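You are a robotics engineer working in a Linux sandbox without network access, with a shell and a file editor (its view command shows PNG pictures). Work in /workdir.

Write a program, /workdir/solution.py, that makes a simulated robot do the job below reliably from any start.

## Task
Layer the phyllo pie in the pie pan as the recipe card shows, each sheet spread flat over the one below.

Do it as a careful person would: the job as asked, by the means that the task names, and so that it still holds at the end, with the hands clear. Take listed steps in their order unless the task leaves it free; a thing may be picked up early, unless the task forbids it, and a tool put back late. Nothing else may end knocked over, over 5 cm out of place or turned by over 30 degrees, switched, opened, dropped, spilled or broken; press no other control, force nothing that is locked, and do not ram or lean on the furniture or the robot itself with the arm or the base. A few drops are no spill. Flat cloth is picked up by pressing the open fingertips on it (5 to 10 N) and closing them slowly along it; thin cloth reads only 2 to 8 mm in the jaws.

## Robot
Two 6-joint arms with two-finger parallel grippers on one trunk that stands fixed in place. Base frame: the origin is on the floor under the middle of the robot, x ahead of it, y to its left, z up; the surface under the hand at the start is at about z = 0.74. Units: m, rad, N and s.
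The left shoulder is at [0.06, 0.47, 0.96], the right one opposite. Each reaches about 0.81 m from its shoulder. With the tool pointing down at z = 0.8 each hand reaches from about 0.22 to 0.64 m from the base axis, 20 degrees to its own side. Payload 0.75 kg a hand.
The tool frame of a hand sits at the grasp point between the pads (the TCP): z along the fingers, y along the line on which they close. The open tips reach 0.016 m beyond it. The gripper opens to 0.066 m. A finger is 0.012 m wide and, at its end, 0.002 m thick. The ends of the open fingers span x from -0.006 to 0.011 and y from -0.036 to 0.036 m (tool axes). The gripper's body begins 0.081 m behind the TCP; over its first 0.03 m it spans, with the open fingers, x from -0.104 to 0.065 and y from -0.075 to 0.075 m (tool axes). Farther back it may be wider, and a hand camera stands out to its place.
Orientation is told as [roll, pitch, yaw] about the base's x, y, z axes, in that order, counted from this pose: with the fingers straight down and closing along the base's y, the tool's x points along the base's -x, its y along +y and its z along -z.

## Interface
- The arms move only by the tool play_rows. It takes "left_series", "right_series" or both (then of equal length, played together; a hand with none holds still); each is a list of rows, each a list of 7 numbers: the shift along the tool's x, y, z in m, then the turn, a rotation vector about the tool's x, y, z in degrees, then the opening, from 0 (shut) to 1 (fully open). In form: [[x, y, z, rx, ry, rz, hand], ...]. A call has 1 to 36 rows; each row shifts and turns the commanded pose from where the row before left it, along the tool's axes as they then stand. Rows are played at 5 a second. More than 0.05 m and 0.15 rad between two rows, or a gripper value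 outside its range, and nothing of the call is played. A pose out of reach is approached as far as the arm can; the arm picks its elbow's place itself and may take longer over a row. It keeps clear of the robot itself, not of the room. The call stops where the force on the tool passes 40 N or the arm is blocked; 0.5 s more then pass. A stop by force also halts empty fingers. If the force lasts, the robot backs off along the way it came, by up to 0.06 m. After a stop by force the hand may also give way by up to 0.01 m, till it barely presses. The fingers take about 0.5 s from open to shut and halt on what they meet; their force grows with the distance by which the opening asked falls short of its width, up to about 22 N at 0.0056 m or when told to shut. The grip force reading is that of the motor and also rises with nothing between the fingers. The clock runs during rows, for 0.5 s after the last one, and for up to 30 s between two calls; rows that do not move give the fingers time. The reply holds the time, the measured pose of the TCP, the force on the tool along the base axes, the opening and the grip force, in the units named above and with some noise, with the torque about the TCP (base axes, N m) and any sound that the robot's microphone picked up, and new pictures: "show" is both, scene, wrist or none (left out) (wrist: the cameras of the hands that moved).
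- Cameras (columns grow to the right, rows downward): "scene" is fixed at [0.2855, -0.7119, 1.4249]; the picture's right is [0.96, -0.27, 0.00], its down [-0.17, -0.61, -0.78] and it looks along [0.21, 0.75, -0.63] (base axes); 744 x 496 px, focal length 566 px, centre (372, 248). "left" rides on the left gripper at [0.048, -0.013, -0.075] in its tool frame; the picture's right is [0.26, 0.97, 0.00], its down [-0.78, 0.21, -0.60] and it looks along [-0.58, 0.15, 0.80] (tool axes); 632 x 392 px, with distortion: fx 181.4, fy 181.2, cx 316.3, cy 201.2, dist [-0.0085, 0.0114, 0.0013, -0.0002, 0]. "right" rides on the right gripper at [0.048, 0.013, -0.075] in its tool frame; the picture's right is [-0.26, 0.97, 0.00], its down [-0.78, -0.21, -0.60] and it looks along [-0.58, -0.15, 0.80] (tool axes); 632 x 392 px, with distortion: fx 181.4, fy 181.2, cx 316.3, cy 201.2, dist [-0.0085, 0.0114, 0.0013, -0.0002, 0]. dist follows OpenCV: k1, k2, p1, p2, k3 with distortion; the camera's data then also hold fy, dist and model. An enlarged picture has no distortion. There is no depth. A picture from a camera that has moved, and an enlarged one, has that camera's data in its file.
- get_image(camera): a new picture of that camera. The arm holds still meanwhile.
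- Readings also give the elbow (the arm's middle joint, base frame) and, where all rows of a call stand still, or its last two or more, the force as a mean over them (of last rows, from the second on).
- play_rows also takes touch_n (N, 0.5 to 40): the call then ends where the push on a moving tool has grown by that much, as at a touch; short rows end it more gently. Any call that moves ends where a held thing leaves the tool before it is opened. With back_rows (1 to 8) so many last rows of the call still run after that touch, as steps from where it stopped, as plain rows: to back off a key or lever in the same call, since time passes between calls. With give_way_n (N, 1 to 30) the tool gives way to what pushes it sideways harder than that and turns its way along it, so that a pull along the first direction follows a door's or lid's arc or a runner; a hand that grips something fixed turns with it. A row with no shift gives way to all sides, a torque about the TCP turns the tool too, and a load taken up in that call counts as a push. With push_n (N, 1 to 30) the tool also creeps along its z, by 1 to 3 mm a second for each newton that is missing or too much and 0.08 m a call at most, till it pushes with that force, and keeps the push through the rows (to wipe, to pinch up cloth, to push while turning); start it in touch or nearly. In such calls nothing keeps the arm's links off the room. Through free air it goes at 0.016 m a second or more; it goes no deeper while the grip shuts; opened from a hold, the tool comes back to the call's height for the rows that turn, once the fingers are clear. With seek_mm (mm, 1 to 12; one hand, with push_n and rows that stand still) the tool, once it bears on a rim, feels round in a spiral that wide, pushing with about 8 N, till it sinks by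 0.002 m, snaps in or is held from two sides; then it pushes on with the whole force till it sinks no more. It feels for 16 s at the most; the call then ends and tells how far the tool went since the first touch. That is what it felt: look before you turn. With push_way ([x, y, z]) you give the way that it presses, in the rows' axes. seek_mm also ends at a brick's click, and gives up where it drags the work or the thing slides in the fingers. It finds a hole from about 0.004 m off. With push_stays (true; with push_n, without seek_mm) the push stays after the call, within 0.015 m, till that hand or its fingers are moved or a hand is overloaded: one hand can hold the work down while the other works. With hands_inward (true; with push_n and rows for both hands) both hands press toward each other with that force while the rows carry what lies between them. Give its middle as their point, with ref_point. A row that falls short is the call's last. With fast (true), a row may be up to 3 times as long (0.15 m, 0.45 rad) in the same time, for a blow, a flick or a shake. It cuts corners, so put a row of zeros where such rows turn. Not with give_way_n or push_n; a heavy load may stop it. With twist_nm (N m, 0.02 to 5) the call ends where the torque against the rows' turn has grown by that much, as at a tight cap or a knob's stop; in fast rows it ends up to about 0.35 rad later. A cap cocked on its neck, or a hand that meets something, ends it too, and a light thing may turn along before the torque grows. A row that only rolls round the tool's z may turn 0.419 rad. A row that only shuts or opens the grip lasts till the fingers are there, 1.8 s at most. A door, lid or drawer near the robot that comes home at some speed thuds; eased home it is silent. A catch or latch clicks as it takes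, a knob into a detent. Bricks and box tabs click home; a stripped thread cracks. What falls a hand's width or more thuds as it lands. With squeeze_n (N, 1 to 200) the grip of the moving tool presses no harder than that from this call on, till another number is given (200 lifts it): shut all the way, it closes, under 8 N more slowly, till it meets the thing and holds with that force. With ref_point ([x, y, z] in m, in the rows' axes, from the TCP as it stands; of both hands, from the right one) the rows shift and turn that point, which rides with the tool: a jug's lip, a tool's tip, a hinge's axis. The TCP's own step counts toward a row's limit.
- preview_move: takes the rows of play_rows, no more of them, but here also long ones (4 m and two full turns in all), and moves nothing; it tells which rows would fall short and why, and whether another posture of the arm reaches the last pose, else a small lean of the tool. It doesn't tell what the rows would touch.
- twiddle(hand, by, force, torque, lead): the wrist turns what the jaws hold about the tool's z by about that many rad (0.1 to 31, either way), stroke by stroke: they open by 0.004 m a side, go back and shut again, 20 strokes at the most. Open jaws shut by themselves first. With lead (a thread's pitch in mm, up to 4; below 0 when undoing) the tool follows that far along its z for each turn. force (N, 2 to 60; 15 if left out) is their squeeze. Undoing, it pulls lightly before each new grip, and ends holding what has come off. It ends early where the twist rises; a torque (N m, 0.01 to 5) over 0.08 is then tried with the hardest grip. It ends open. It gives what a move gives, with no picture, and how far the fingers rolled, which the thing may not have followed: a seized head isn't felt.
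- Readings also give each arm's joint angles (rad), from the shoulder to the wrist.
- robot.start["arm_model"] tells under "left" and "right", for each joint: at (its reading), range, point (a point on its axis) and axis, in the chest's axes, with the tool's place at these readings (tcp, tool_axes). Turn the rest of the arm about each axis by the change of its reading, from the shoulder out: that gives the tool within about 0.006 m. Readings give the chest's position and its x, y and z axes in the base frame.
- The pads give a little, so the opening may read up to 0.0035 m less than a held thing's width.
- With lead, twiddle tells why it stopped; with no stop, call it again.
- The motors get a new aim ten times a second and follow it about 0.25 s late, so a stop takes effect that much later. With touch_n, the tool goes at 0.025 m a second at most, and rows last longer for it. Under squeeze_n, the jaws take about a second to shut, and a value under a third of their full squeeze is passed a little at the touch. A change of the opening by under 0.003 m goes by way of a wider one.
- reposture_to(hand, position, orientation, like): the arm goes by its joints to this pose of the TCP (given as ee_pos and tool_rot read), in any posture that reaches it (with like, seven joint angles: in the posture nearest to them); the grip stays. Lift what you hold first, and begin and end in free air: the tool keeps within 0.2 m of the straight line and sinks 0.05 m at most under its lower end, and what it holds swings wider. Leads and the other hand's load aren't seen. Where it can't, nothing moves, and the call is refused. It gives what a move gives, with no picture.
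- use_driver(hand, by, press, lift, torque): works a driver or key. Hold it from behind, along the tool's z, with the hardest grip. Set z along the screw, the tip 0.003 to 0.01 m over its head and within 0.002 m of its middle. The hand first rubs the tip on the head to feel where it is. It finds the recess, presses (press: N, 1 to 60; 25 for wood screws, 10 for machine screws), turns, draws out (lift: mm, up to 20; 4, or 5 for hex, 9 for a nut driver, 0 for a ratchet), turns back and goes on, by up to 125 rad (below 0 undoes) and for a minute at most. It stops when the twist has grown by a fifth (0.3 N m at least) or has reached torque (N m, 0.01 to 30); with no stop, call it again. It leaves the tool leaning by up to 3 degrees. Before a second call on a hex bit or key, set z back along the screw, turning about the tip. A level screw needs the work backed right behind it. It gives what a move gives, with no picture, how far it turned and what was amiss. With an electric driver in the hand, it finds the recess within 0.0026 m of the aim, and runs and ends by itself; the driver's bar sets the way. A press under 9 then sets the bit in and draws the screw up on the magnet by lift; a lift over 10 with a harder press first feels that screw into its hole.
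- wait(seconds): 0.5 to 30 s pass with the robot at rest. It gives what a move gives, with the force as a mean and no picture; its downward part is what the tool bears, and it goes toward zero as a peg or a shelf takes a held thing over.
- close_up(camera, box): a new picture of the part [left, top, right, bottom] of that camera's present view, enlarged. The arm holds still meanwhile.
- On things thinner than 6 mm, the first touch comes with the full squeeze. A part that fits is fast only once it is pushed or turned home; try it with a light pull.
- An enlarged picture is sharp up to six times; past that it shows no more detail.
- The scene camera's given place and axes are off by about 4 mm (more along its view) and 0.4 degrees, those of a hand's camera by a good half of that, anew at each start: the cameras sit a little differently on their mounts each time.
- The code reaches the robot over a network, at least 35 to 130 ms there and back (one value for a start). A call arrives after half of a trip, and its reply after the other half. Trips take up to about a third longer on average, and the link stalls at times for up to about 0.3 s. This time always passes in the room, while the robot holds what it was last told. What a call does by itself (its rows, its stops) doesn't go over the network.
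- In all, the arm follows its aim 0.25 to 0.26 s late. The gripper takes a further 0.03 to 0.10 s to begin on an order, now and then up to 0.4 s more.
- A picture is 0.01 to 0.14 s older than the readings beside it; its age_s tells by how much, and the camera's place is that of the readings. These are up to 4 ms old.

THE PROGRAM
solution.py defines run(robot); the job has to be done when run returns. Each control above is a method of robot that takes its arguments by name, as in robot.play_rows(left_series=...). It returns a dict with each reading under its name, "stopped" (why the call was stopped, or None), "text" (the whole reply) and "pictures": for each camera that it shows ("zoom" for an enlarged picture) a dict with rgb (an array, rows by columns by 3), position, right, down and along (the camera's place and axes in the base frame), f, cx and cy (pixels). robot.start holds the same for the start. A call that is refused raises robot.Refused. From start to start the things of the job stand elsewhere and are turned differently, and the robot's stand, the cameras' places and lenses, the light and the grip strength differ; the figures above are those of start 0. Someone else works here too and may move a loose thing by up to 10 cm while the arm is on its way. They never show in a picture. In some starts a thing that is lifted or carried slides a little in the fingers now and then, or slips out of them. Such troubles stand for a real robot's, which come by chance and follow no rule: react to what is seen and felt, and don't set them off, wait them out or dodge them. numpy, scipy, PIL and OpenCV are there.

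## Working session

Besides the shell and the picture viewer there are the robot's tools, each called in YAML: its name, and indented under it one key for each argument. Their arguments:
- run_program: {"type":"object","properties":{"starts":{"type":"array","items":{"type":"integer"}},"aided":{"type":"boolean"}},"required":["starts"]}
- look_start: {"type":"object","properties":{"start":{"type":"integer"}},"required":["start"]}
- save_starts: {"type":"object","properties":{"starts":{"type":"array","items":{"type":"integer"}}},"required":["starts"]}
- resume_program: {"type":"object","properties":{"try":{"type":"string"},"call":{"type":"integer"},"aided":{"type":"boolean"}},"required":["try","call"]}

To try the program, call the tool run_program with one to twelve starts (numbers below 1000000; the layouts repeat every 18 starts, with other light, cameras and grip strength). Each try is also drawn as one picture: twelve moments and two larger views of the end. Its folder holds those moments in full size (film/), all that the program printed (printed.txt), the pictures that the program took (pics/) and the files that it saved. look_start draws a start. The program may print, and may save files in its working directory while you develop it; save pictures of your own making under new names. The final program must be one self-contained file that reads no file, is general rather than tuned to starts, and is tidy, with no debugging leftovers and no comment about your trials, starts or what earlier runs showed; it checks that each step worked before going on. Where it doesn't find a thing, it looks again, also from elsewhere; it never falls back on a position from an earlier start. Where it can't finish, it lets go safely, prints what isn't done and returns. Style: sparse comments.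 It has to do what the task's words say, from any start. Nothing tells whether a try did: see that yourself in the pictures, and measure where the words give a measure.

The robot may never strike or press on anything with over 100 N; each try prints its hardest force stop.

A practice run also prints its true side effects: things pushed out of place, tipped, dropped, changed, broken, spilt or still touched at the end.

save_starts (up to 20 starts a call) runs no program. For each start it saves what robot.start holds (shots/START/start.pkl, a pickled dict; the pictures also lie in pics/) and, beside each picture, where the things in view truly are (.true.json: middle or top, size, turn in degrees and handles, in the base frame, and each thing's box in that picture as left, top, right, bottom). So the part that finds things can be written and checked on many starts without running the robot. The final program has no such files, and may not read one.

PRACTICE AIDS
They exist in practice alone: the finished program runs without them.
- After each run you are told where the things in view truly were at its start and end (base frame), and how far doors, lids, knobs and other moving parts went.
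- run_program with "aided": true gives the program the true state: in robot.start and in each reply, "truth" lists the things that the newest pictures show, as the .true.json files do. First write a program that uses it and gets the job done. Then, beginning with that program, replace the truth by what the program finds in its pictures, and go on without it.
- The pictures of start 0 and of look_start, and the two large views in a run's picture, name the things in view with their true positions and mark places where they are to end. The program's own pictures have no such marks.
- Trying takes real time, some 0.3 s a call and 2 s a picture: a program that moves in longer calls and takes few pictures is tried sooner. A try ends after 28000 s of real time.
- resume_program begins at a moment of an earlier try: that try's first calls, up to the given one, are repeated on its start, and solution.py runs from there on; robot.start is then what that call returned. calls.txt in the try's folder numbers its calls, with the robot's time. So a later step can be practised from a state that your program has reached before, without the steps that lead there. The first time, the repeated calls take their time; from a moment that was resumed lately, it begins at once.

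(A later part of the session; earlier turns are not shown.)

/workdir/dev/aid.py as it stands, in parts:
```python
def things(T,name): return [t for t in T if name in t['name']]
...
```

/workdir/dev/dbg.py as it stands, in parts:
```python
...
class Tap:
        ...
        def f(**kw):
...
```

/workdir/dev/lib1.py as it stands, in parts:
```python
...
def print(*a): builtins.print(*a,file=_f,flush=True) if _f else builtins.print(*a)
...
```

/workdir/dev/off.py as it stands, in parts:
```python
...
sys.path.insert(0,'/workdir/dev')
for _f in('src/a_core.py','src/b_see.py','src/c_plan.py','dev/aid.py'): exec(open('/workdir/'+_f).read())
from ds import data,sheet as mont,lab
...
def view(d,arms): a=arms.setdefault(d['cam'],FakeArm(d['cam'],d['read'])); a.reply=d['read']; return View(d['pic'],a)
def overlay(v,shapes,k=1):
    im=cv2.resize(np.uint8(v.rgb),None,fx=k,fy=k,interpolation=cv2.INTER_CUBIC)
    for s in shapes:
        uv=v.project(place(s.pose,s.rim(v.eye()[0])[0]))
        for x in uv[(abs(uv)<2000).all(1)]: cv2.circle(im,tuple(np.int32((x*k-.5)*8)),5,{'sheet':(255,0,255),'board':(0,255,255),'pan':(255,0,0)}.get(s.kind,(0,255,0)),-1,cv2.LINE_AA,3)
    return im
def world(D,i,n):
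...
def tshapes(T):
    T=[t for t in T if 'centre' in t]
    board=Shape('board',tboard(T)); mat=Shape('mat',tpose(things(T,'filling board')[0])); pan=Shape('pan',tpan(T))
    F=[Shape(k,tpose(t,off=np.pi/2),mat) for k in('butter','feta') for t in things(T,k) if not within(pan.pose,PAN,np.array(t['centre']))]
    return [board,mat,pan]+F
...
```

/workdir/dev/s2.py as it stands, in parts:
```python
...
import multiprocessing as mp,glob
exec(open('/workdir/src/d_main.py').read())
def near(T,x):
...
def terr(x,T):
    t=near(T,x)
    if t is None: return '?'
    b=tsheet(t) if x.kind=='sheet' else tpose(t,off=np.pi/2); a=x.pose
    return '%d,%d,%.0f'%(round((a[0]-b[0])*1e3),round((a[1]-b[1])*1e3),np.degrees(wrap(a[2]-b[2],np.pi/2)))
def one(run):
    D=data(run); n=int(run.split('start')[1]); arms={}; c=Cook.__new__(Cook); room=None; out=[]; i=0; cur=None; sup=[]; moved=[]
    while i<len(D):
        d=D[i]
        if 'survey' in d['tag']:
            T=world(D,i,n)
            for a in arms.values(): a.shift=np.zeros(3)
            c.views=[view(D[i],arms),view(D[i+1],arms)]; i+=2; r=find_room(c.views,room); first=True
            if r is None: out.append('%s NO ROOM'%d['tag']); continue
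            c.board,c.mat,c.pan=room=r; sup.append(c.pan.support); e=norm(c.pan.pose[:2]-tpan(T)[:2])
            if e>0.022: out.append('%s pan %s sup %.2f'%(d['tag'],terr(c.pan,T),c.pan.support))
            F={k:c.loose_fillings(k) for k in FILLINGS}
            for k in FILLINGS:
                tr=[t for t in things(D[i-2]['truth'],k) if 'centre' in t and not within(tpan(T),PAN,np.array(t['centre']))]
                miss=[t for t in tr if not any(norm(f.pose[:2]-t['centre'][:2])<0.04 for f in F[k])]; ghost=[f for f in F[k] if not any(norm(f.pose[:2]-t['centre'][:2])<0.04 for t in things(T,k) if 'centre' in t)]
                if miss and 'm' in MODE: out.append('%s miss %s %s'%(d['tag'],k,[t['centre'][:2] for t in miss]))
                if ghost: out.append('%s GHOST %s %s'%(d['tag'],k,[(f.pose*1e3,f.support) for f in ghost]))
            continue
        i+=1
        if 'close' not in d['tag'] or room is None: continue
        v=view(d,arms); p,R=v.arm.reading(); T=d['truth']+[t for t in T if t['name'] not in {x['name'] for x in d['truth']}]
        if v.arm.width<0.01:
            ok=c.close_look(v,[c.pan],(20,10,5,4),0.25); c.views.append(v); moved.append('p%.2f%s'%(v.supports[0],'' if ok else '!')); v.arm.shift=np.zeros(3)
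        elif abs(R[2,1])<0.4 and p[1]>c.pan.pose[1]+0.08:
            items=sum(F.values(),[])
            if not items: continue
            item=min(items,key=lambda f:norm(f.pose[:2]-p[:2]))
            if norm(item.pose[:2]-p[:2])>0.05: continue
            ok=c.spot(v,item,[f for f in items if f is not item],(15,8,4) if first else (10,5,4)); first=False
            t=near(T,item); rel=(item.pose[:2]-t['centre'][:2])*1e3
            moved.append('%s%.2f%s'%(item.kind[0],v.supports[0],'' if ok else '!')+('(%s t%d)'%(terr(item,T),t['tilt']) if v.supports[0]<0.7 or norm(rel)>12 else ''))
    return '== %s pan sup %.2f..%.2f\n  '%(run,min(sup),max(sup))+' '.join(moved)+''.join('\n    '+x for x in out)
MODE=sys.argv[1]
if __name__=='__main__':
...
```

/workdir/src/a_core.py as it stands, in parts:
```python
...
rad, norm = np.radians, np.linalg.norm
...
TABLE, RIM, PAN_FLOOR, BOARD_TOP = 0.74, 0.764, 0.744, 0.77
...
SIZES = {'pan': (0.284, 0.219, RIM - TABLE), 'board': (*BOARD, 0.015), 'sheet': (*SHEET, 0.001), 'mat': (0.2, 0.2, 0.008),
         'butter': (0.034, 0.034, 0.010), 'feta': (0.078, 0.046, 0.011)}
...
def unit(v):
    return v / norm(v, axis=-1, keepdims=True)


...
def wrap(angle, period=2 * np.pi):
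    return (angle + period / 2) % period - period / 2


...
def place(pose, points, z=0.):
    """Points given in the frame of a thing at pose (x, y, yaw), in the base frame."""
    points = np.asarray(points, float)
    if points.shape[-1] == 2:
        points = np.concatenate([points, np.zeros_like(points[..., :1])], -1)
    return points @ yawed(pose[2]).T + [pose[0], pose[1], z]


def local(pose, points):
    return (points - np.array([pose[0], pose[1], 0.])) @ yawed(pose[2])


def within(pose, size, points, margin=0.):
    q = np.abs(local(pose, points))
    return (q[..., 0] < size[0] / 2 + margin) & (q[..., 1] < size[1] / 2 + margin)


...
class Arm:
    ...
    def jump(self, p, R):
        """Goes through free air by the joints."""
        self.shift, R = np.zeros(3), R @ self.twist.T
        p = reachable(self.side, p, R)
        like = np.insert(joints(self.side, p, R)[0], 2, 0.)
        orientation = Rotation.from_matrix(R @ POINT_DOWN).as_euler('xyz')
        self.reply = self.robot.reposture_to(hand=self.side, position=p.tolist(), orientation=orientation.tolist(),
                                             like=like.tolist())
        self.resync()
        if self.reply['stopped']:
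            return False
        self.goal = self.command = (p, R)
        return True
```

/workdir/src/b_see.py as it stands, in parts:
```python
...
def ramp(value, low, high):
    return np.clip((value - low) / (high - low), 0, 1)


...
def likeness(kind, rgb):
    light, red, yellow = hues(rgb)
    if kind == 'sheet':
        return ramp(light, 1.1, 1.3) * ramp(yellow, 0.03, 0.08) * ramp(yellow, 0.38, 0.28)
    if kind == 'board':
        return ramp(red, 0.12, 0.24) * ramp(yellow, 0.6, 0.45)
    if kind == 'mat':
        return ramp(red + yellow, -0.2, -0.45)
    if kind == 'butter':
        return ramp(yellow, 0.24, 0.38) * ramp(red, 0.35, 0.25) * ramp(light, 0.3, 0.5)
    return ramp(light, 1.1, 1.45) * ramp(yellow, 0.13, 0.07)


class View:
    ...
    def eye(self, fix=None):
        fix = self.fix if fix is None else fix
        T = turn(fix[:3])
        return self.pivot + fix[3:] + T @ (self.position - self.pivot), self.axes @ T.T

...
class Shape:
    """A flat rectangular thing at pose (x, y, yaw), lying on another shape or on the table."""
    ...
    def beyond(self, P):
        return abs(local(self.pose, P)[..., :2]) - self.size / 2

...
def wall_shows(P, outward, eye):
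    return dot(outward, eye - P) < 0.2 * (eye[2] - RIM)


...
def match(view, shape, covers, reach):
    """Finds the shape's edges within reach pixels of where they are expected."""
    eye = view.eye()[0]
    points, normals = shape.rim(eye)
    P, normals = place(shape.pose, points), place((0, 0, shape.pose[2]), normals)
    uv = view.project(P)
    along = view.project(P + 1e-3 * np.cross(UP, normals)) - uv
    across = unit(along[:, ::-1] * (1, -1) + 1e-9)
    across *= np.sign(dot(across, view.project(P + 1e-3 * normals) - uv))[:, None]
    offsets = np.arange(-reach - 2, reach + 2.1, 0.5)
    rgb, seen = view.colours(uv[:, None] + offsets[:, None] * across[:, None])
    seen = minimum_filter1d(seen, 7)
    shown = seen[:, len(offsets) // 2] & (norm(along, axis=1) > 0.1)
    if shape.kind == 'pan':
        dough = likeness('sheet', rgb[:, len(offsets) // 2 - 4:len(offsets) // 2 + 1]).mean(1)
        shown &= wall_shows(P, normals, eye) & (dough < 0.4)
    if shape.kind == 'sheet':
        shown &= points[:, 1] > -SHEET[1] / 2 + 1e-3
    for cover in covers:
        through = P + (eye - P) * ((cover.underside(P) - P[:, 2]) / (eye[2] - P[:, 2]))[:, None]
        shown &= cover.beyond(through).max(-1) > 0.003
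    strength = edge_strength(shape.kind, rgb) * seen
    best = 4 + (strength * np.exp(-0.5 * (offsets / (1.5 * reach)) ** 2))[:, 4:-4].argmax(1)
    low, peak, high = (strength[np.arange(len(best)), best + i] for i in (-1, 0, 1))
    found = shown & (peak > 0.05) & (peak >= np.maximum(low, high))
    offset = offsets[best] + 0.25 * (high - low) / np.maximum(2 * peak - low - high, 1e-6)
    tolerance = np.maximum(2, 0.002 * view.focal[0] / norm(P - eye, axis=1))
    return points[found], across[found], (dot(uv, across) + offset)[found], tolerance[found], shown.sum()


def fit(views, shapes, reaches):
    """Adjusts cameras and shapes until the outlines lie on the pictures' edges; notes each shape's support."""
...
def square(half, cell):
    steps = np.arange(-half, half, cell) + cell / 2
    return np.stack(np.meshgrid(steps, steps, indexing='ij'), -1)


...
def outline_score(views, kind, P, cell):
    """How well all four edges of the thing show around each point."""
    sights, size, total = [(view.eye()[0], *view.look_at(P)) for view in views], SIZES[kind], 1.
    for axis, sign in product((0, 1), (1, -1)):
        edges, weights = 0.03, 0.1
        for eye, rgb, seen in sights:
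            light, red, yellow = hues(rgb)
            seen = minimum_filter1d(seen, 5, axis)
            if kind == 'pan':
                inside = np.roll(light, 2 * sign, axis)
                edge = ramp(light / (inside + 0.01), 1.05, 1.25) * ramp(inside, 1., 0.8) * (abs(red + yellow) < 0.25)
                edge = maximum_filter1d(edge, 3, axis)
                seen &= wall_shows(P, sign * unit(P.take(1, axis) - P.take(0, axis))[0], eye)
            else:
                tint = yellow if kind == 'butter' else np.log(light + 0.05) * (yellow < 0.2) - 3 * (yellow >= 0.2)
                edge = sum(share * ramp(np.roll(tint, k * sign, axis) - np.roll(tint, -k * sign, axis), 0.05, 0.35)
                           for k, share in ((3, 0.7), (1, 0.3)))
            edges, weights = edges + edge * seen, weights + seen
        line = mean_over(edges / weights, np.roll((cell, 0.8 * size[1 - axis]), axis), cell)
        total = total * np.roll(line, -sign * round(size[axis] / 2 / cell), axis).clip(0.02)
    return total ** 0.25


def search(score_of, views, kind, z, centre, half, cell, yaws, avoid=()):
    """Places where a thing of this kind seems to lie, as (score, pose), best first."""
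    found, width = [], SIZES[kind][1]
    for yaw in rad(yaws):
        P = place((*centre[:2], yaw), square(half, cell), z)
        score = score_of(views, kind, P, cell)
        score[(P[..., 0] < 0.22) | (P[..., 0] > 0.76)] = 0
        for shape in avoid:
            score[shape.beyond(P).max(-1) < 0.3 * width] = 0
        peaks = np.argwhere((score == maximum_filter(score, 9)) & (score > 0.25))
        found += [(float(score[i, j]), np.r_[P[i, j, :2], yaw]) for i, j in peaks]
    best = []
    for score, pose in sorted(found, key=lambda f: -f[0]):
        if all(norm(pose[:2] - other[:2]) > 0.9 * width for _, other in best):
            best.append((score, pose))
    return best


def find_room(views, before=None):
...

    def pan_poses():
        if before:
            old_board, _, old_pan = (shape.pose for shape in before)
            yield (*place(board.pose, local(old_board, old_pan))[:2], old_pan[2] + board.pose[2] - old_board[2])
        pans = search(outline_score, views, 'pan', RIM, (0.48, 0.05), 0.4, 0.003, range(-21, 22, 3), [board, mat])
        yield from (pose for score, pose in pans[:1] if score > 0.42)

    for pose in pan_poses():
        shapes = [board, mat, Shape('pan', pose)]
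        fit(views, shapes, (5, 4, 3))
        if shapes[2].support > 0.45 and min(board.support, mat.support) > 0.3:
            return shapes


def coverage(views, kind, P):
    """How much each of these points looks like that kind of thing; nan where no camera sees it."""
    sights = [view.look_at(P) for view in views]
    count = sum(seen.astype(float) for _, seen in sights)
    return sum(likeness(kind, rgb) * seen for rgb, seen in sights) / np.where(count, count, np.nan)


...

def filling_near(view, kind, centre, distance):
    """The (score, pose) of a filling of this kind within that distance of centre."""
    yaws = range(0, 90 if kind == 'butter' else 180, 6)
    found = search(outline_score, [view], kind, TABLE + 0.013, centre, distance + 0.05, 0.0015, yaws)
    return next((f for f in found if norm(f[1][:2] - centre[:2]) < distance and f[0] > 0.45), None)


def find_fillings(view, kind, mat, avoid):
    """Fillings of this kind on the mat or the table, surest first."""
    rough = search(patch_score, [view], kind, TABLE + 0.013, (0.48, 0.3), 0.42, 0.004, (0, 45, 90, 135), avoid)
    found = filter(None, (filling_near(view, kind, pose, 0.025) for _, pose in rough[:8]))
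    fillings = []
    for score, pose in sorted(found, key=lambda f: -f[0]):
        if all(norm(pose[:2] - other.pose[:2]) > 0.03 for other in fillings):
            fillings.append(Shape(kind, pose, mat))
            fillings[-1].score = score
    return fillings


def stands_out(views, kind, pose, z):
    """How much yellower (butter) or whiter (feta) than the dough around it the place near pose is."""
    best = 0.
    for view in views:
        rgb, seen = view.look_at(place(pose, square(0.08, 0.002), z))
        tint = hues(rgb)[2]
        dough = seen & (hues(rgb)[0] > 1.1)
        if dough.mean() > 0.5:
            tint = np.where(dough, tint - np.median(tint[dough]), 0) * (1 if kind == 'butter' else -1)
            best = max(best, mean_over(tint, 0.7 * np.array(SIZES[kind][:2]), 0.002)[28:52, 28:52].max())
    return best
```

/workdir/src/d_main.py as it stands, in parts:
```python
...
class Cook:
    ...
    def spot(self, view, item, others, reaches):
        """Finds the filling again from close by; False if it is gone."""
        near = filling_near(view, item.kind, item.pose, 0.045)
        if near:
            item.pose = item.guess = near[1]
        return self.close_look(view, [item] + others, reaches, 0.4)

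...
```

View /tmp/m.png

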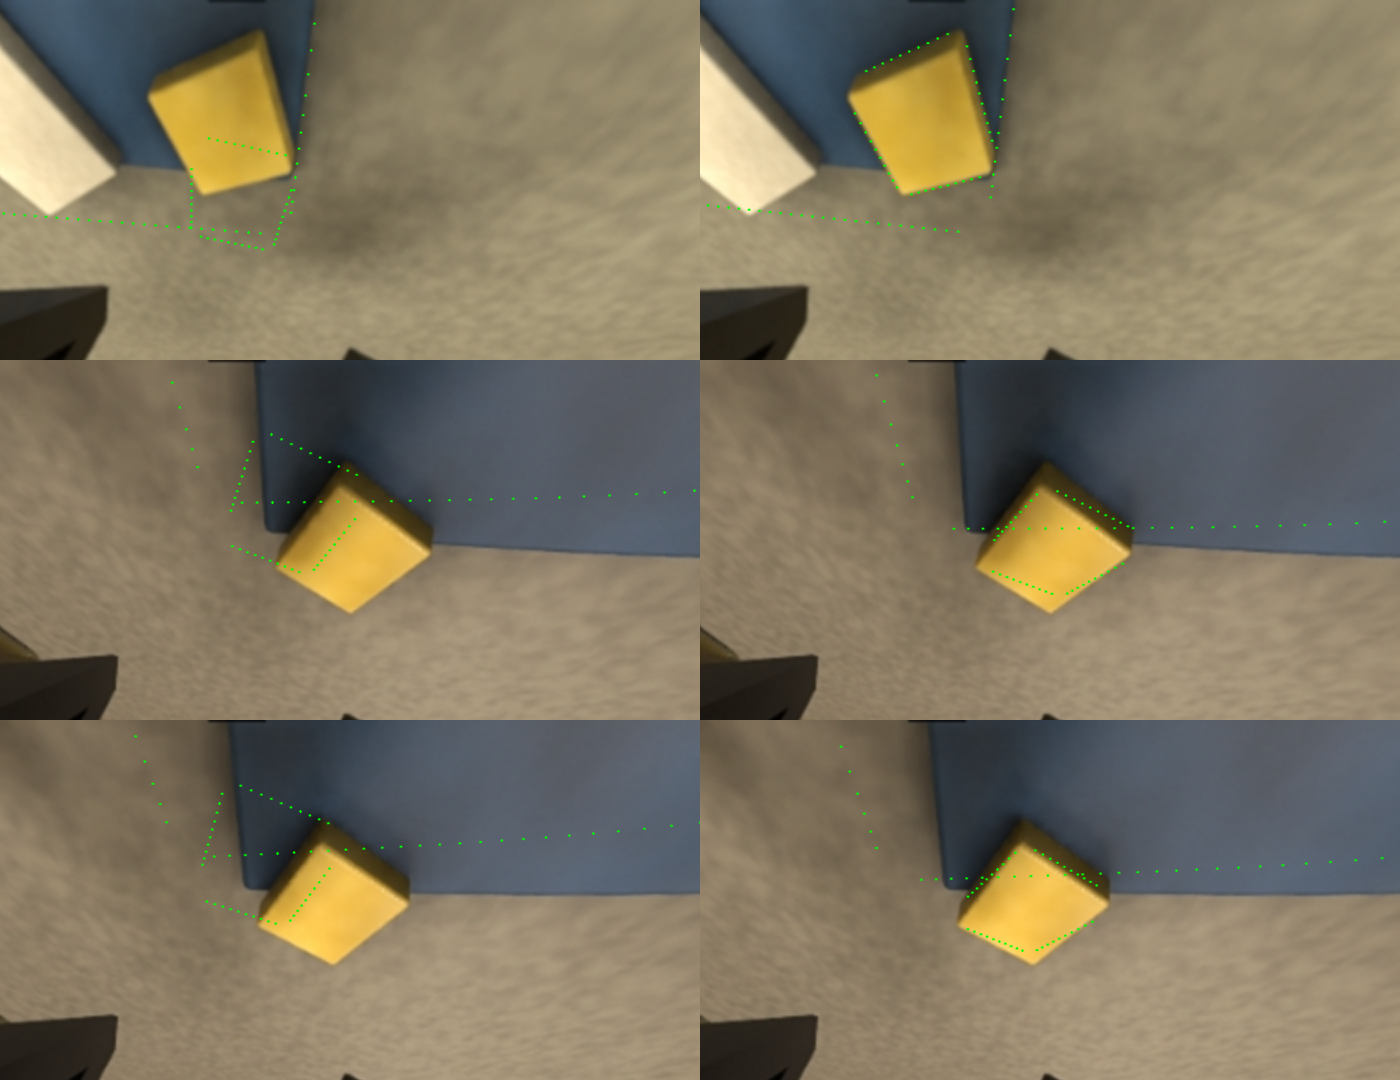

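```bash
cd /workdir && python - <<'E'
s=open('src/a_core.py').read()
s=s.replace('''def within(''','''def carried(pose, old, new):
    """Where a thing at pose gets to by the motion that takes old to new."""
    return np.r_[place(new, local(old, pose))[:2], pose[2] + new[2] - old[2]]


def within(''')
open('src/a_core.py','w').write(s)
s=open('src/b_see.py').read()
s=s.replace("ramp(yellow, 0.24, 0.38)","ramp(yellow, 0.13, 0.25)")
a=s.index('    def pan_poses'); b=s.index('def coverage')
s=s[:a]+'''    def pan_poses():
        if before:
            yield carried(before[2].pose, before[0].pose, board.pose)
        pans = search(outline_score, views, 'pan', RIM, (0.48, 0.05), 0.4, 0.003, range(-21, 22, 3), [board, mat])
        yield from (pose for score, pose in pans[:1] if score > 0.42)

    for pose in pan_poses():
        shapes = [board, mat, Shape('pan', pose)]
        for shape, old in zip(shapes, before or ()):
            if norm((shape.pose - old.pose)[:2]) < 0.035:
                shape.guess = np.r_[old.pose[:2], shape.pose[2] + wrap(old.pose[2] - shape.pose[2], np.pi / 2)]
                shape.doubt = np.array([0.008, 0.008, 0.05])
        fit(views, shapes, (5, 4, 3))
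        if shapes[2].support > 0.45 and min(board.support, mat.support) > 0.3:
            return shapes


'''+s[b:]
open('src/b_see.py','w').write(s)
s=open('src/d_main.py').read()
s=s.replace('''        near = filling_near(view, item.kind, item.pose, 0.045)
''','''        before = self.mat.pose
        fit(self.views + [view], [self.mat, self.board, self.pan], 3 * np.array(reaches))
        for filling in [item] + others:
            filling.pose = filling.guess = carried(filling.pose, before, self.mat.pose)
        view.supports = None
        near = filling_near(view, item.kind, item.pose, 0.04)
''')
open('src/d_main.py','w').write(s)
E
time OMP_NUM_THREADS=1 timeout 570 python dev/s2.py x 024_ 022_
```

```text
== 024_start37 pan sup 0.89..0.96
  p0.92 b0.76 b0.71 b0.84 b0.80 p0.89 f0.91 f0.91 f0.91 f0.89 p0.89
== 024_start38 pan sup 0.50..0.83
  p0.67 b0.84 b0.80 b0.80 b0.76 p0.76 f0.87 f0.83 f0.79 f0.81 p0.29 p0.43 p0.46 p0.34 p0.39
    22survey pan 23,-1,-1 sup 0.50
== 024_start39 pan sup 0.54..0.94
  p0.59 b0.84 b0.71 b0.80 b0.33!(23,8,-5 t0) b0.78 b0.33!(24,7,-4 t0) b0.77 b0.53(10,-2,-1 t0) b0.82 b0.40(-7,2,-0 t0) b0.44(24,8,3 t0) b0.42(18,5,-0 t0)
    20survey GHOST butter [(array([669.2, 348.4, 533.1]), np.float64(0.8))]
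    20survey GHOST feta [(array([665.3, 267.6, 613.1]), np.float64(0.7735849056603774))]
    24survey GHOST butter [(array([677.6, 347.7, 514.8]), np.float64(0.7777777777777778))]
    24survey GHOST feta [(array([672.6, 267.3, 611.8]), np.float64(0.8867924528301887))]
    28survey GHOST butter [(array([675.3, 356.6, 520.6]), np.float64(0.6888888888888889))]
    28survey GHOST feta [(array([ 395.8,  326.6, 2049.4]), np.float64(0.8867924528301887)), (array([672.9, 273.1, 626.4]), np.float64(0.7924528301886793))]
    31survey pan 22,13,-1 sup 0.57
    31survey GHOST butter [(array([667.5, 353.9, 446.4]), np.float64(0.6521739130434783))]
== 024_start41 pan sup 0.52..0.86
  p0.87 b0.73 b0.71 b0.11!(11,20,17 t0)
    12survey GHOST butter [(array([ 663. ,  358.6, 1216.7]), np.float64(0.6538461538461539))]
    12survey GHOST feta [(array([368. , 294.7, 479.8]), np.float64(0.8867924528301887)), (array([ 651.2,  148.2, 1857.1]), np.float64(0.7358490566037735))]
    15survey GHOST butter [(array([ 662.3,  371.7, 1338.3]), np.float64(0.7037037037037037))]
    15survey GHOST feta [(array([370.4, 301. , 497.2]), np.float64(0.9056603773584906)), (array([ 658.3,  159.7, 1886.8]), np.float64(0.8113207547169812))]
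    18survey pan -73,11,-1 sup 0.52
    18survey GHOST butter [(array([ 661.9,  372.3, 1132.5]), np.float64(0.7037037037037037))]
    18survey GHOST feta [(array([370.3, 302.6, 502.5]), np.float64(0.8867924528301887)), (array([ 658.4,  161.5, 1883.4]), np.float64(0.8301886792452831))]
    21survey pan -74,10,-1 sup 0.60
    24survey pan -74,9,-0 sup 0.58
    24survey GHOST butter [(array([ 659.9,  371.5, 1220.6]), np.float64(0.7037037037037037))]
    24survey GHOST feta [(array([365.8, 300.7, 501.4]), np.float64(0.8679245283018868)), (array([ 651.1,  160.4, 1871.8]), np.float64(0.8301886792452831))]
    27survey pan 47,15,1 sup 0.60
    27survey GHOST butter [(array([ 674.7,  384.4, 1438.2]), np.float64(0.6296296296296297))]
    27survey GHOST feta [(array([370.9, 303.6, 512.5]), np.float64(0.8301886792452831)), (array([ 663.1,  166.1, 1888.1]), np.float64(0.8867924528301887))]
== 024_start42 pan sup 0.84..0.96
  p0.92 b0.84 b0.80 b0.84 b0.82 p0.90 f0.87 f0.89 f0.91 f0.87 p0.93
== 024_start43 pan sup 0.48..0.96
  p0.81 b0.87 b0.73 b0.82 b0.84 p0.89
    12survey NO ROOM
    12survey GHOST butter [(array([487.4, 190.3, 809.9]), np.float64(0.8444444444444444))]
    12survey GHOST feta [(array([449. , 428. ,  50.9]), np.float64(0.8679245283018868)), (array([ 650. ,  278.7, 1565.1]), np.float64(0.7931034482758621))]
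== 024_start44 pan sup 0.69..0.92
  p0.90 b0.89 b0.84
== 024_start45 pan sup 0.69..0.93
  p0.92 b0.78 b0.02!(-65,-67,-7 t0) b0.84 b0.84 b0.78 b0.82 p0.88 f0.83 f0.75 f0.81 f0.66(4,-1,1 t11) p0.77 p0.86 p0.71 p0.65 p0.72
== 024_start47 pan sup 0.71..0.94
  p0.60 b0.87 b0.78 b0.76 b0.76 p0.37 p0.35 p0.35 p0.29 p0.41
== 024_start48 pan sup 0.95..0.97
  p0.94 b0.78 b0.84 b0.89 b0.78 p0.93 f0.62(-6,4,-3 t7) f0.08!(-42,60,5 t0) f0.87 f0.91 f0.91 f0.85 p0.89
    31survey GHOST feta [(array([ 657.2,  330.1, 1665.9]), np.float64(0.7857142857142857))]
== 024_start49 pan sup 0.93..0.98
  p0.75 b0.89 b0.82 b0.76 b0.76 p0.74 f0.89 f0.87 f0.89 f0.85 p0.93
== 024_start58 pan sup 0.91..0.96
  p0.77 b0.87 b0.80 b0.80 b0.67(1,7,1 t0) p0.77 f0.85 f0.91 f0.89 f0.87 p0.89 p0.83 p0.82
== 022_start36 pan sup 0.85..0.96
  b0.76 b0.78 b0.71 b0.62(6,1,6 t14) f0.85 f0.89 f0.89 f0.91 f0.89 f0.87 f0.85 f0.85
== 022_start41 pan sup 0.75..0.83
  b0.87(13,-7,-4 t0) b0.78 b0.69(9,-7,-2 t0)
    15survey GHOST butter [(array([ 336.7,  139.6, 1260.2]), np.float64(0.8)), (array([661.3, 352.5, 854.2]), np.float64(0.7111111111111111))]
    15survey GHOST feta [(array([366.6, 293.5, 470.5]), np.float64(0.8490566037735849)), (array([ 644.6,  144.6, 1778.6]), np.float64(0.8301886792452831))]
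    18survey GHOST butter [(array([ 339.1,  143.1, 1327.6]), np.float64(0.6444444444444445)), (array([661.9, 358.9, 967.4]), np.float64(0.6888888888888889))]
    18survey GHOST feta [(array([371.9, 296.2, 486.7]), np.float64(0.8490566037735849)), (array([ 656.3,  150. , 1874.8]), np.float64(0.8113207547169812))]
    21survey GHOST butter [(array([ 340.1,  144.3, 1335.6]), np.float64(0.7333333333333333)), (array([662.7, 360.5, 969.5]), np.float64(0.6444444444444445))]
    21survey GHOST feta [(array([372.3, 297.9, 485.5]), np.float64(0.8113207547169812)), (array([ 658. ,  151.6, 1875.5]), np.float64(0.8679245283018868))]
    24survey GHOST butter [(array([ 339.9,  142.4, 1346.6]), np.float64(0.8222222222222222)), (array([663.1, 362.2, 960.7]), np.float64(0.6222222222222222))]
    24survey GHOST feta [(array([372.9, 298.4, 482.4]), np.float64(0.8301886792452831)), (array([ 656.8,  151.6, 1869.2]), np.float64(0.7924528301886793))]
== 022_start46 pan sup 0.92..0.98
  b0.82 b0.82 b0.82 b0.82 f0.87 f0.89 f0.91 f0.89 f0.87 f0.87
== 022_start49 pan sup 0.92..0.97
  b0.73 b0.78 b0.87 b0.82 f0.85 f0.89 f0.89 f0.91
real	3m45.962s
user	7m21.418s
sys	0m0.767s
```

```bash
cd /workdir && cat > /tmp/t.py <<'E'
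import sys; sys.argv=['x','m']
exec(open('/workdir/dev/s2.py').read().split("MODE=")[0])
np.set_printoptions(precision=1)
_fit=fit; ims=[]
def fit(V,S,r):
    _fit(V,S,r); print('   fit',len(V),list(r),*[s.kind[0]+':'+terr(s,TT) for s in S],'|',*[v.fix*[57,57,57,1e3,1e3,1e3] for v in V[-2:]],V[-1].supports)
    if len(S)==3 and len(ims)<12: ims.append(overlay(V[-1],S))
D=data('024_start41'); TT=world(D,0,41)
k=[i for i,d in enumerate(D) if d['tag']=='15survey'][0]
data=lambda r:D[:k]
MODE='x'; print(one('024_start41')); mont(ims,3,600)
E
python /tmp/t.py | cut -c1-230
```

```text
   fit 2 [25, 14, 8, 4] b:-1,-7,-2 m:23,-7,-2 | [-1.4  1.7  0.3 -0.5  2.5  1.1] [-0.7 -0.5 -1.3  0.4 -2.2 -2.5] [0.7 0.8]
   fit 2 [5, 4, 3] b:-2,-6,-1 m:20,-6,-2 p:9,-6,-2 | [-1.5  2.1  0.7 -0.2  2.3  1. ] [-0.7 -0.4 -0.9  0.1 -2.1 -2.5] [0.7 0.8 0.6]
   fit 2 [4, 3] b:11,1,-2 b:23,-6,-2 b:-2,-6,-1 m:19,-6,-1 p:9,-6,-2 | [-0.7 -0.4 -0.9  0.1 -2.1 -2.4] [-1.5  2.2  0.7 -0.2  2.3  0.9] [0.6 0.6 0.8 0.8 0.9]
   fit 2 [4, 3] f:17,0,-1 f:15,-8,-2 b:-2,-6,-1 m:19,-5,-1 p:9,-6,-2 | [-0.7 -0.4 -0.9  0.1 -2.1 -2.5] [-1.5  2.2  0.7 -0.2  2.3  1.1] [0.8 0.9 0.8 0.8 0.9]
   fit 3 [20, 10, 5, 4] p:8,-1,-2 b:2,-2,-0 m:13,0,-0 | [-0.7 -0.6  0.   0.6 -1.1 -2.6] [ 0.5  1.5 -2.5  0.7 -2.5 -1. ] [0.9 0.  0.2]
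   fit 2 [25, 14, 8, 4] b:-6,-7,-2 m:24,-8,-2 | [-1.4  1.7 -0.2 -0.6  2.7  1.3] [-0.7 -0.2 -1.6  0.6 -2.3 -1.5] [0.7 0.8]
   fit 2 [5, 4, 3] b:0,-4,-1 m:16,-3,-1 p:7,-3,-1 | [-1.6  2.4  1.1 -1.1  3.1  1.6] [-0.8 -0.5 -0.4  1.1 -1.3 -2.1] [0.7 0.7 0.8]
   fit 2 [4, 3] b:18,-2,-3 b:10,2,-1 b:-1,-4,-1 m:16,-3,-1 p:7,-3,-1 | [-0.8 -0.5 -0.3  1.2 -1.2 -2. ] [-1.6  2.4  1.1 -1.   3.1  1.4] [0.9 0.7 0.8 0.8 0.9]
   fit 2 [4, 3] f:13,1,-1 f:12,-5,-1 b:-1,-4,-1 m:16,-3,-1 p:7,-3,-1 | [-0.8 -0.5 -0.3  1.1 -1.1 -2.1] [-1.6  2.5  1.1 -0.9  2.9  1.7] [0.8 0.9 0.8 0.8 0.9]
   fit 2 [25, 14, 8, 4] b:-6,-8,-2 m:23,-8,-2 | [-1.4  1.7 -0.2 -0.6  2.8  1.3] [-0.7 -0.2 -1.6  0.5 -2.3 -1.5] [0.7 0.8]
   fit 2 [5, 4, 3] b:-2,-5,-1 m:17,-4,-1 p:8,-5,-2 | [-1.6  2.3  0.8 -0.8  2.9  1.5] [-0.8 -0.5 -0.6  0.7 -1.7 -1.8] [0.7 0.7 0.8]
   fit 2 [4, 3] b:20,-5,-3 b:10,1,-2 b:-2,-5,-1 m:17,-5,-1 p:7,-5,-2 | [-0.9 -0.4 -0.6  0.8 -1.5 -1.8] [-1.6  2.3  0.8 -0.7  2.7  1. ] [0.7 0.7 0.8 0.8 0.9]
   fit 2 [4, 3] f:15,1,-1 f:14,-7,-1 b:-2,-5,-1 m:17,-4,-1 p:8,-4,-2 | [-0.8 -0.5 -0.7  0.7 -1.7 -1.8] [-1.5  2.3  0.8 -0.9  2.7  1.5] [0.9 0.9 0.8 0.8 0.9]
   fit 3 [np.int64(45), np.int64(24), np.int64(12)] m:4,-5,-1 b:-7,-6,-1 p:-3,-5,-1 | [-0.9  0.1  0.  -0.5 -3.2 -0.7] [-3.   4.4  4.2 10.3  2.3 -0.3] [0.8 0.2 0.4]
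   fit 3 [15, 8, 4] b:4,-2,-1 b:7,-6,-3 f:2,0,-1 f:0,-8,-1 b:-7,-5,-1 m:8,-6,-1 p:-2,-5,-1 | [-0.9  0.1 -0.3  0.3 -1.9 -1.1] [-1.2  2.4  4.9  7.1  1.   2. ] [0.7 0.  0.  0.  0.4 0.8 0.5]
   fit 3 [np.int64(30), np.int64(15), np.int64(12)] m:11,-6,-1 b:-4,-7,-1 p:3,-6,-1 | [-1.  -0.3 -0.2 -0.1 -3.5 -1.6] [-4.7  0.3  7.   4.5  3.8  1.6] [0.7 0.6 0.2]
   fit 3 [10, 5, 4] b:1,-5,2 b:10,-6,-3 f:5,0,-1 f:3,-8,-1 b:-4,-7,-1 m:12,-7,-1 p:4,-6,-1 | [-1.  -0.3 -0.4  0.4 -2.2 -1.4] [-4.8  0.7  7.4  3.3  2.8  3.9] [0.7 0.  0.  0.  0.5 0.6 0.1]
   fit 2 [25, 14, 8, 4] b:-11,10,-2 m:15,25,-1 | [-0.7 -2.3  6.2 -0.2 -0.6 -1.6] [ 0.6  0.4 -0.5 -0.   0.7  1.5] [0.7 0.8]
   fit 2 [5, 4, 3] b:-7,-4,-2 m:16,4,-1 p:3,-1,-2 | [-1.1 -2.2  3.2 -0.1 -1.5 -2. ] [-0.4  0.  -0.7  0.  -3.1  0.3] [0.7 0.8 0.8]
   fit 2 [4, 3] b:81,18,7 b:-7,-3,-2 m:15,4,-1 p:3,-1,-2 | [-0.4  0.  -0.6  0.  -3.1  0.3] [-1.1 -2.2  3.1 -0.1 -1.6 -2.2] [0.7 0.4 0.3 0.7]
   fit 2 [4, 3] f:46,3,1 f:72,3,4 b:-6,-4,-2 m:16,4,-1 p:3,-2,-2 | [-0.4 -0.  -0.7  0.  -3.1  0.2] [-1.3 -1.5  3.1 -0.1 -1.2 -2.5] [0.9 0.7 0.4 0.4 0.7]
== 024_start41 pan sup 0.76..0.86
  p0.87 b0.73 b0.71
    12survey GHOST butter [(array([ 663. ,  357.9, 1123.5]), np.float64(0.6666666666666666))]
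    12survey GHOST feta [(array([367.1, 294.4, 478.9]), np.float64(0.8867924528301887)), (array([ 650.2,  148.2, 1887.1]), np.float64(0.6792452830188679))]
```

View /tmp/m.png

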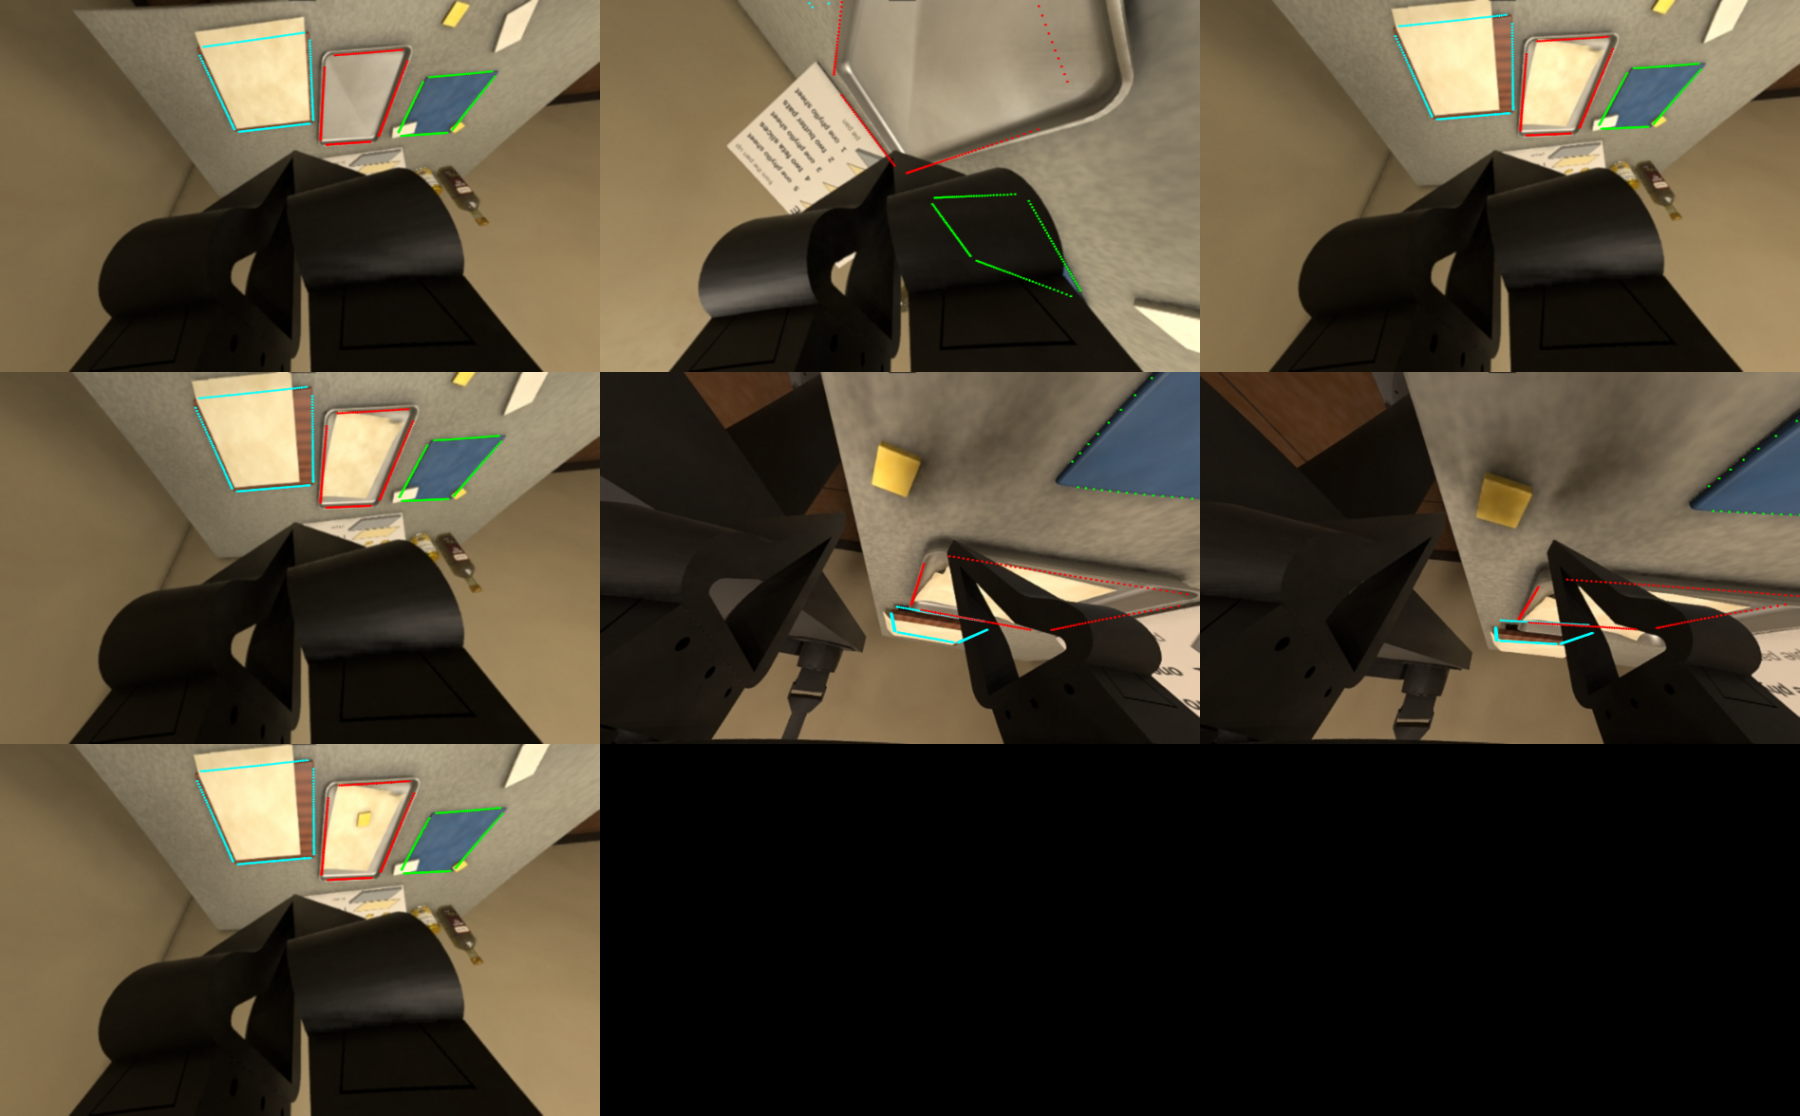

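```bash
cd /workdir && python - <<'E'
s=open('src/a_core.py').read()
s=s.replace("        self.shift, R = np.zeros(3), R @ self.twist.T\n","        self.shift, self.twist = np.zeros(3), np.eye(3)\n")
open('src/a_core.py','w').write(s)
s=open('src/b_see.py').read()
s=s.replace("shown = seen[:, len(offsets) // 2] & (norm(along, axis=1) > 0.1)","shown = seen[:, len(offsets) // 2] & (norm(along, axis=1) > 0.1) & (unit(eye - P)[:, 2] > 0.35)")
s=s.replace("""                seen &= wall_shows(P, sign * unit(P.take(1, axis) - P.take(0, axis))[0], eye)
""","""                seen &= wall_shows(P, sign * unit(P.take(1, axis) - P.take(0, axis))[0], eye)
                seen &= np.roll(likeness('sheet', rgb), sign, axis) < 0.5
""")
a=s.index('def search'); b=s.index('def coverage')
s=s[:a]+'''def search(score_of, views, kind, z, centre, distance, cell, yaws, avoid=()):
    """Places within that distance of centre where a thing of this kind seems to lie, as (score, pose), best first."""
    found, (length, width, _) = [], SIZES[kind]
    grid = square(distance + length / 2 + 0.015, cell)
    for yaw in yaws:
        P = place((*centre[:2], yaw), grid, z)
        score = score_of(views, kind, P, cell)
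        score[(P[..., 0] < 0.22) | (P[..., 0] > 0.76) | (norm(grid, axis=-1) > distance)] = 0
        for shape in avoid:
            score[shape.beyond(P).max(-1) < 0.3 * width] = 0
        peaks = np.argwhere((score == maximum_filter(score, 9)) & (score > 0.25))
        found += [(float(score[i, j]), np.r_[P[i, j, :2], yaw]) for i, j in peaks]
    best = []
    for score, pose in sorted(found, key=lambda f: -f[0]):
        if all(norm(pose[:2] - other[:2]) > 0.9 * width for _, other in best):
            best.append((score, pose))
    return best


def fan(middle, half, step):
    return middle + rad(np.arange(-half, half + 1, step))


def find_room(views, before=None):
    """Board, mat and pan, with the cameras' places corrected on them; None if one is not seen.

    The pan is first sought where it stood before, as dough may hide much of it."""
    found = [search(patch_score, views, 'board', BOARD_TOP, (0.48, -0.22), 0.3, 0.006, fan(0, 36, 6)),
             search(patch_score, views, 'mat', TABLE, (0.48, 0.3), 0.3, 0.006, fan(0, 42, 6))]
    if not all(found):
        return None
    board, mat = (Shape(kind, best[0][1]) for kind, best in zip(('board', 'mat'), found))
    fit(views, [board, mat], (25, 14, 8, 4))
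    tries = [((0.48, 0.05, 0), 0.27, 21, 0.42)]
    if before:
        tries.insert(0, (carried(before[2].pose, before[0].pose, board.pose), 0.02, 3, 0.36))
    for centre, distance, turned, enough in tries:
        pans = search(outline_score, views, 'pan', RIM, centre, distance, 0.003, fan(centre[2], turned, 3), [board, mat])
        if pans and pans[0][0] > enough:
            break
    else:
        return None
    shapes = [board, mat, Shape('pan', pans[0][1])]
    for shape, old in zip(shapes, before or ()):
        if norm((shape.pose - old.pose)[:2]) < 0.03:
            shape.guess[:2], shape.doubt[:2] = old.pose[:2], 0.005
    fit(views, shapes, (4, 4, 3))
    if min(shape.support for shape in shapes) > 0.3 and min(view.supports.max() for view in views) > 0.6:
        return shapes


'''+s[b:]
a=s.index('def filling_near'); b=s.index('def stands_out')
s=s[:a]+'''def filling_near(view, kind, centre, distance):
    """The (score, pose) of a filling of this kind within that distance of centre."""
    found = search(outline_score, [view], kind, TABLE + 0.013, centre, distance, 0.0015,
                   fan(0, 42 if kind == 'butter' else 87, 6))
    return found[0] if found and found[0][0] > 0.45 else None


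def find_fillings(view, kind, mat, avoid):
    """Fillings of this kind on the mat or the table, surest first."""
    rough = search(patch_score, [view], kind, TABLE + 0.013, (0.48, 0.3), 0.38, 0.004, rad((0, 45, 90, 135)), avoid)
    found = filter(None, (filling_near(view, kind, pose, 0.025) for _, pose in rough[:8]))
    fillings = []
    for _, pose in sorted(found, key=lambda f: -f[0]):
        if all(norm(pose[:2] - other.pose[:2]) > 0.03 for other in fillings):
            fillings.append(Shape(kind, pose, mat))
    return fillings


'''+s[b:]
open('src/b_see.py','w').write(s)
s=open('dev/s2.py').read()
s=s.replace("for a in arms.values(): a.shift=np.zeros(3)","for a in arms.values(): a.shift,a.twist=np.zeros(3),np.eye(3)").replace("v.arm.shift=np.zeros(3)","v.arm.shift,v.arm.twist=np.zeros(3),np.eye(3)")
s=s.replace("[(f.pose*1e3,f.support) for f in ghost]","[(f.pose[:2]*1e3,round(float(f.support),2)) for f in ghost]")
s=s.replace("sup.append(c.pan.support);","sup.append(c.pan.support); errs.append(norm(c.mat.pose[:2]-things(T,'filling board')[0]['centre'][:2])*1e3);").replace("moved=[]","moved=[]; errs=[]").replace("%.2f..%.2f\\n  '%(run,min(sup),max(sup))","%.2f..%.2f materr %s\\n  '%(run,min(sup),max(sup),np.round(errs).astype(int))")
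open('dev/s2.py','w').write(s)
E
time OMP_NUM_THREADS=1 timeout 570 python dev/s2.py x 024_ 022_ | cut -c1-220
```

```text
== 024_start37 pan sup 0.88..0.96 materr [8 3 3 1 1 1 1 1 4 1]
  p0.90 b0.76 b0.73 b0.84 b0.82 p0.85 f0.89 f0.87 f0.87 f0.89 p0.84
== 024_start38 pan sup 0.75..0.82 materr [13 13 13 10  8  9  9  8  9 10 10 10 10]
  p0.77 b0.78 b0.87 b0.80 b0.73 p0.68 f0.87 f0.89 f0.77 f0.85 p0.31 p0.41 p0.48 p0.37 p0.39
== 024_start39 pan sup 0.72..0.95 materr [21 26 25 17 16 17 15 16 14 16 16 17 17 16]
  p0.73 b0.82 b0.78 b0.63(14,-1,2 t0) b0.40(25,7,-3 t0) b0.82 b0.40(26,9,-1 t0) b0.67(9,-1,-3 t0) b0.33!(25,6,-4 t0) b0.82 b0.73 b0.51(16,-2,0 t0) b0.76(13,-3,1 t0) b0.40(25,5,-2 t0)
== 024_start41 pan sup 0.76..0.86 materr [20 15 15 16 14 13 13 12 12]
  p0.87 b0.58(4,6,-1 t0) b0.60(0,3,-0 t0) b0.58(15,0,3 t0) b0.60(14,1,2 t0) b0.62(12,0,-2 t0) b0.51(13,1,3 t0) b0.47(14,1,2 t0) b0.53(13,0,3 t0)
== 024_start42 pan sup 0.92..0.95 materr [3 5 5 4 3 3 4 5 3 6]
  p0.93 b0.80 b0.76 b0.82 b0.87 p0.91 f0.89 f0.91 f0.89 f0.87 p0.91
== 024_start43 pan sup 0.87..0.95 materr [ 7  9  8  7 31 15 12  7  7  8  5  5]
  p0.80 b0.87 b0.73 b0.82 b0.78 p0.88
== 024_start44 pan sup 0.71..0.89 materr [5 2 2 3 4 4 5]
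  p0.88 b0.80 b0.84
== 024_start45 pan sup 0.76..0.94 materr [15 10 10 10  9  9  9 11 11 10 11 12 13 12 12 11 13 13 13 12 11 12 13 12 12 14 13 13 15 14 14 15 14 14]
  p0.91 b0.73 b0.07!(-66,-68,-7 t0) b0.89 b0.84 b0.78 b0.80 p0.88 f0.89 f0.66(6,1,1 t0) f0.81 f0.62(7,1,1 t11) p0.54 p0.52 p0.52 p0.56 p0.54
    26survey pan 48,9,1 sup 0.89
    27survey pan 48,11,1 sup 0.77
    27survey pan 45,10,2 sup 0.81
    27survey pan 48,9,1 sup 0.85
    27survey pan 48,11,1 sup 0.92
    31survey pan 46,13,1 sup 0.82
    31survey pan 43,12,2 sup 0.88
    31survey pan 47,10,1 sup 0.90
    31survey pan 48,12,1 sup 0.91
    35survey pan 47,13,1 sup 0.82
    35survey pan 48,14,0 sup 0.81
    35survey pan 49,11,1 sup 0.88
    38survey pan 49,11,1 sup 0.83
    38survey pan 50,11,0 sup 0.86
    38survey pan 50,9,1 sup 0.88
    41survey pan 51,10,0 sup 0.80
    41survey pan 51,10,-0 sup 0.83
    41survey pan 52,9,1 sup 0.89
    44survey pan 53,10,0 sup 0.77
    44survey pan 52,10,0 sup 0.85
    44survey pan 53,9,1 sup 0.89
    47survey pan 53,10,0 sup 0.79
    47survey pan 53,10,0 sup 0.84
    47survey pan 53,9,1 sup 0.87
== 024_start47 pan sup 0.81..0.95 materr [13  6  5  5  5  6  5  6  6  6  7  7  7  7  8  8  8  8]
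  p0.63 b0.87 b0.87 b0.76 b0.76 p0.35 p0.32 p0.38 p0.33 p0.32
    07survey NO ROOM
    16survey NO ROOM
    19survey NO ROOM
    22survey NO ROOM
    25survey NO ROOM
    28survey NO ROOM
== 024_start48 pan sup 0.91..0.98 materr [4 3 3 3 5 5 6 7 5 3 5]
  p0.95 b0.78 b0.89 b0.87 b0.87 p0.93 f0.64(-7,2,-4 t7) f0.09!(-41,59,4 t0) f0.89 f0.85 f0.91 f0.89 p0.89
    31survey GHOST feta [(array([657.8, 330.9]), 0.79)]
== 024_start49 pan sup 0.94..0.97 materr [3 3 3 3 3 3 3 3 3 3]
  p0.75 b0.82 b0.87 b0.80 b0.78 p0.75 f0.83 f0.91 f0.87 f0.87 p0.94
== 024_start58 pan sup 0.91..0.96 materr [18 11 12 10  9 10 11  9  9 10 10 11]
  p0.76 b0.78 b0.84 b0.80 b0.78 p0.77 f0.91 f0.91 f0.87 f0.91 p0.84 p0.80 p0.82
== 022_start36 pan sup 0.90..0.96 materr [2 2 2 4 2 4 5 5 6 6 6 6]
  b0.87 b0.78 b0.64(4,2,4 t14) b0.64(5,1,5 t14) f0.85 f0.91 f0.85 f0.89 f0.91 f0.91 f0.85 f0.81
== 022_start41 pan sup 0.79..0.86 materr [19 20 21 15 12 10  9  9  8]
  b0.80(15,-9,-3 t0) b0.84(12,-6,-4 t0) b0.80 b0.80 b0.82 b0.87 b0.73
== 022_start46 pan sup 0.91..0.97 materr [3 4 5 3 4 4 4 6 5 4 6]
  b0.87 b0.82 b0.78 b0.78 f0.91 f0.89 f0.83 f0.89 f0.85 f0.83
== 022_start49 pan sup 0.93..0.97 materr [3 3 3 3 4 5 4 3 1 1]
  b0.73 b0.73 b0.82 b0.80 f0.91 f0.89 f0.89 f0.87
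real	3m15.810s
user	6m10.534s
sys	0m0.806s
```

```bash
cd /workdir && cat > /tmp/t.py <<'E'
import sys; sys.argv=['x','m']
exec(open('/workdir/dev/s2.py').read().split("MODE=")[0])
ims=[]
D=data('024_start45'); print([(d['tag'],[t['centre'][:2] for t in things(d['truth'],'pan')]) for d in D if d['cam']=='left' and 'survey' in d['tag']][4:16])
for s,tag,k in ((45,'26survey',0),(47,'07survey',0),(39,'15survey',0)):
    D=data('024_start%d'%s); arms={}; ii=[i for i,d in enumerate(D) if d['tag']==tag]
    if not ii: ii=[i for i,d in enumerate(D) if 'survey' in d['tag']][10:]
    i=ii[k]; V=[view(x,arms) for x in D[i:i+2]]; T=world(D,i,s); S=tshapes(T)[:3]
    r=find_room(V,S); print(r and [terr(x,T) for x in r]); print(search(outline_score,V,'pan',RIM,S[2].pose,0.02,0.003,fan(S[2].pose[2],3,3)))
    for v in V: ims.append(overlay(v,r or S,2)[:400,200:1000])
mont(ims,2,800)
E
python /tmp/t.py | cut -c1-600
```

```text
[('16survey', [[0.492, 0.047]]), ('20survey', [[0.492, 0.047]]), ('20survey', [[0.492, 0.047]]), ('20survey', [[0.492, 0.047]]), ('26survey', [[0.492, 0.047]]), ('26survey', [[0.492, 0.047]]), ('26survey', [[0.492, 0.047]]), ('27survey', [[0.492, 0.047]]), ('27survey', [[0.492, 0.047]]), ('27survey', [[0.492, 0.047]]), ('27survey', [[0.492, 0.047]]), ('31survey', [[0.492, 0.047]])]
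['3,1,-0', '3,2,-0', '-1,5,-0']
[(0.39554885029792786, array([0.5, 0.1, 0. ]))]
['-1,0,-1', '3,0,-1', '0,3,-0']
[(0.5017653703689575, array([0.5, 0. , 0. ]))]
['-1,1,-0', '5,1,-1', '-2,1,-0']
[(0.5404287576675415, array([ 0.5, -0. ,  0. ]))]
```

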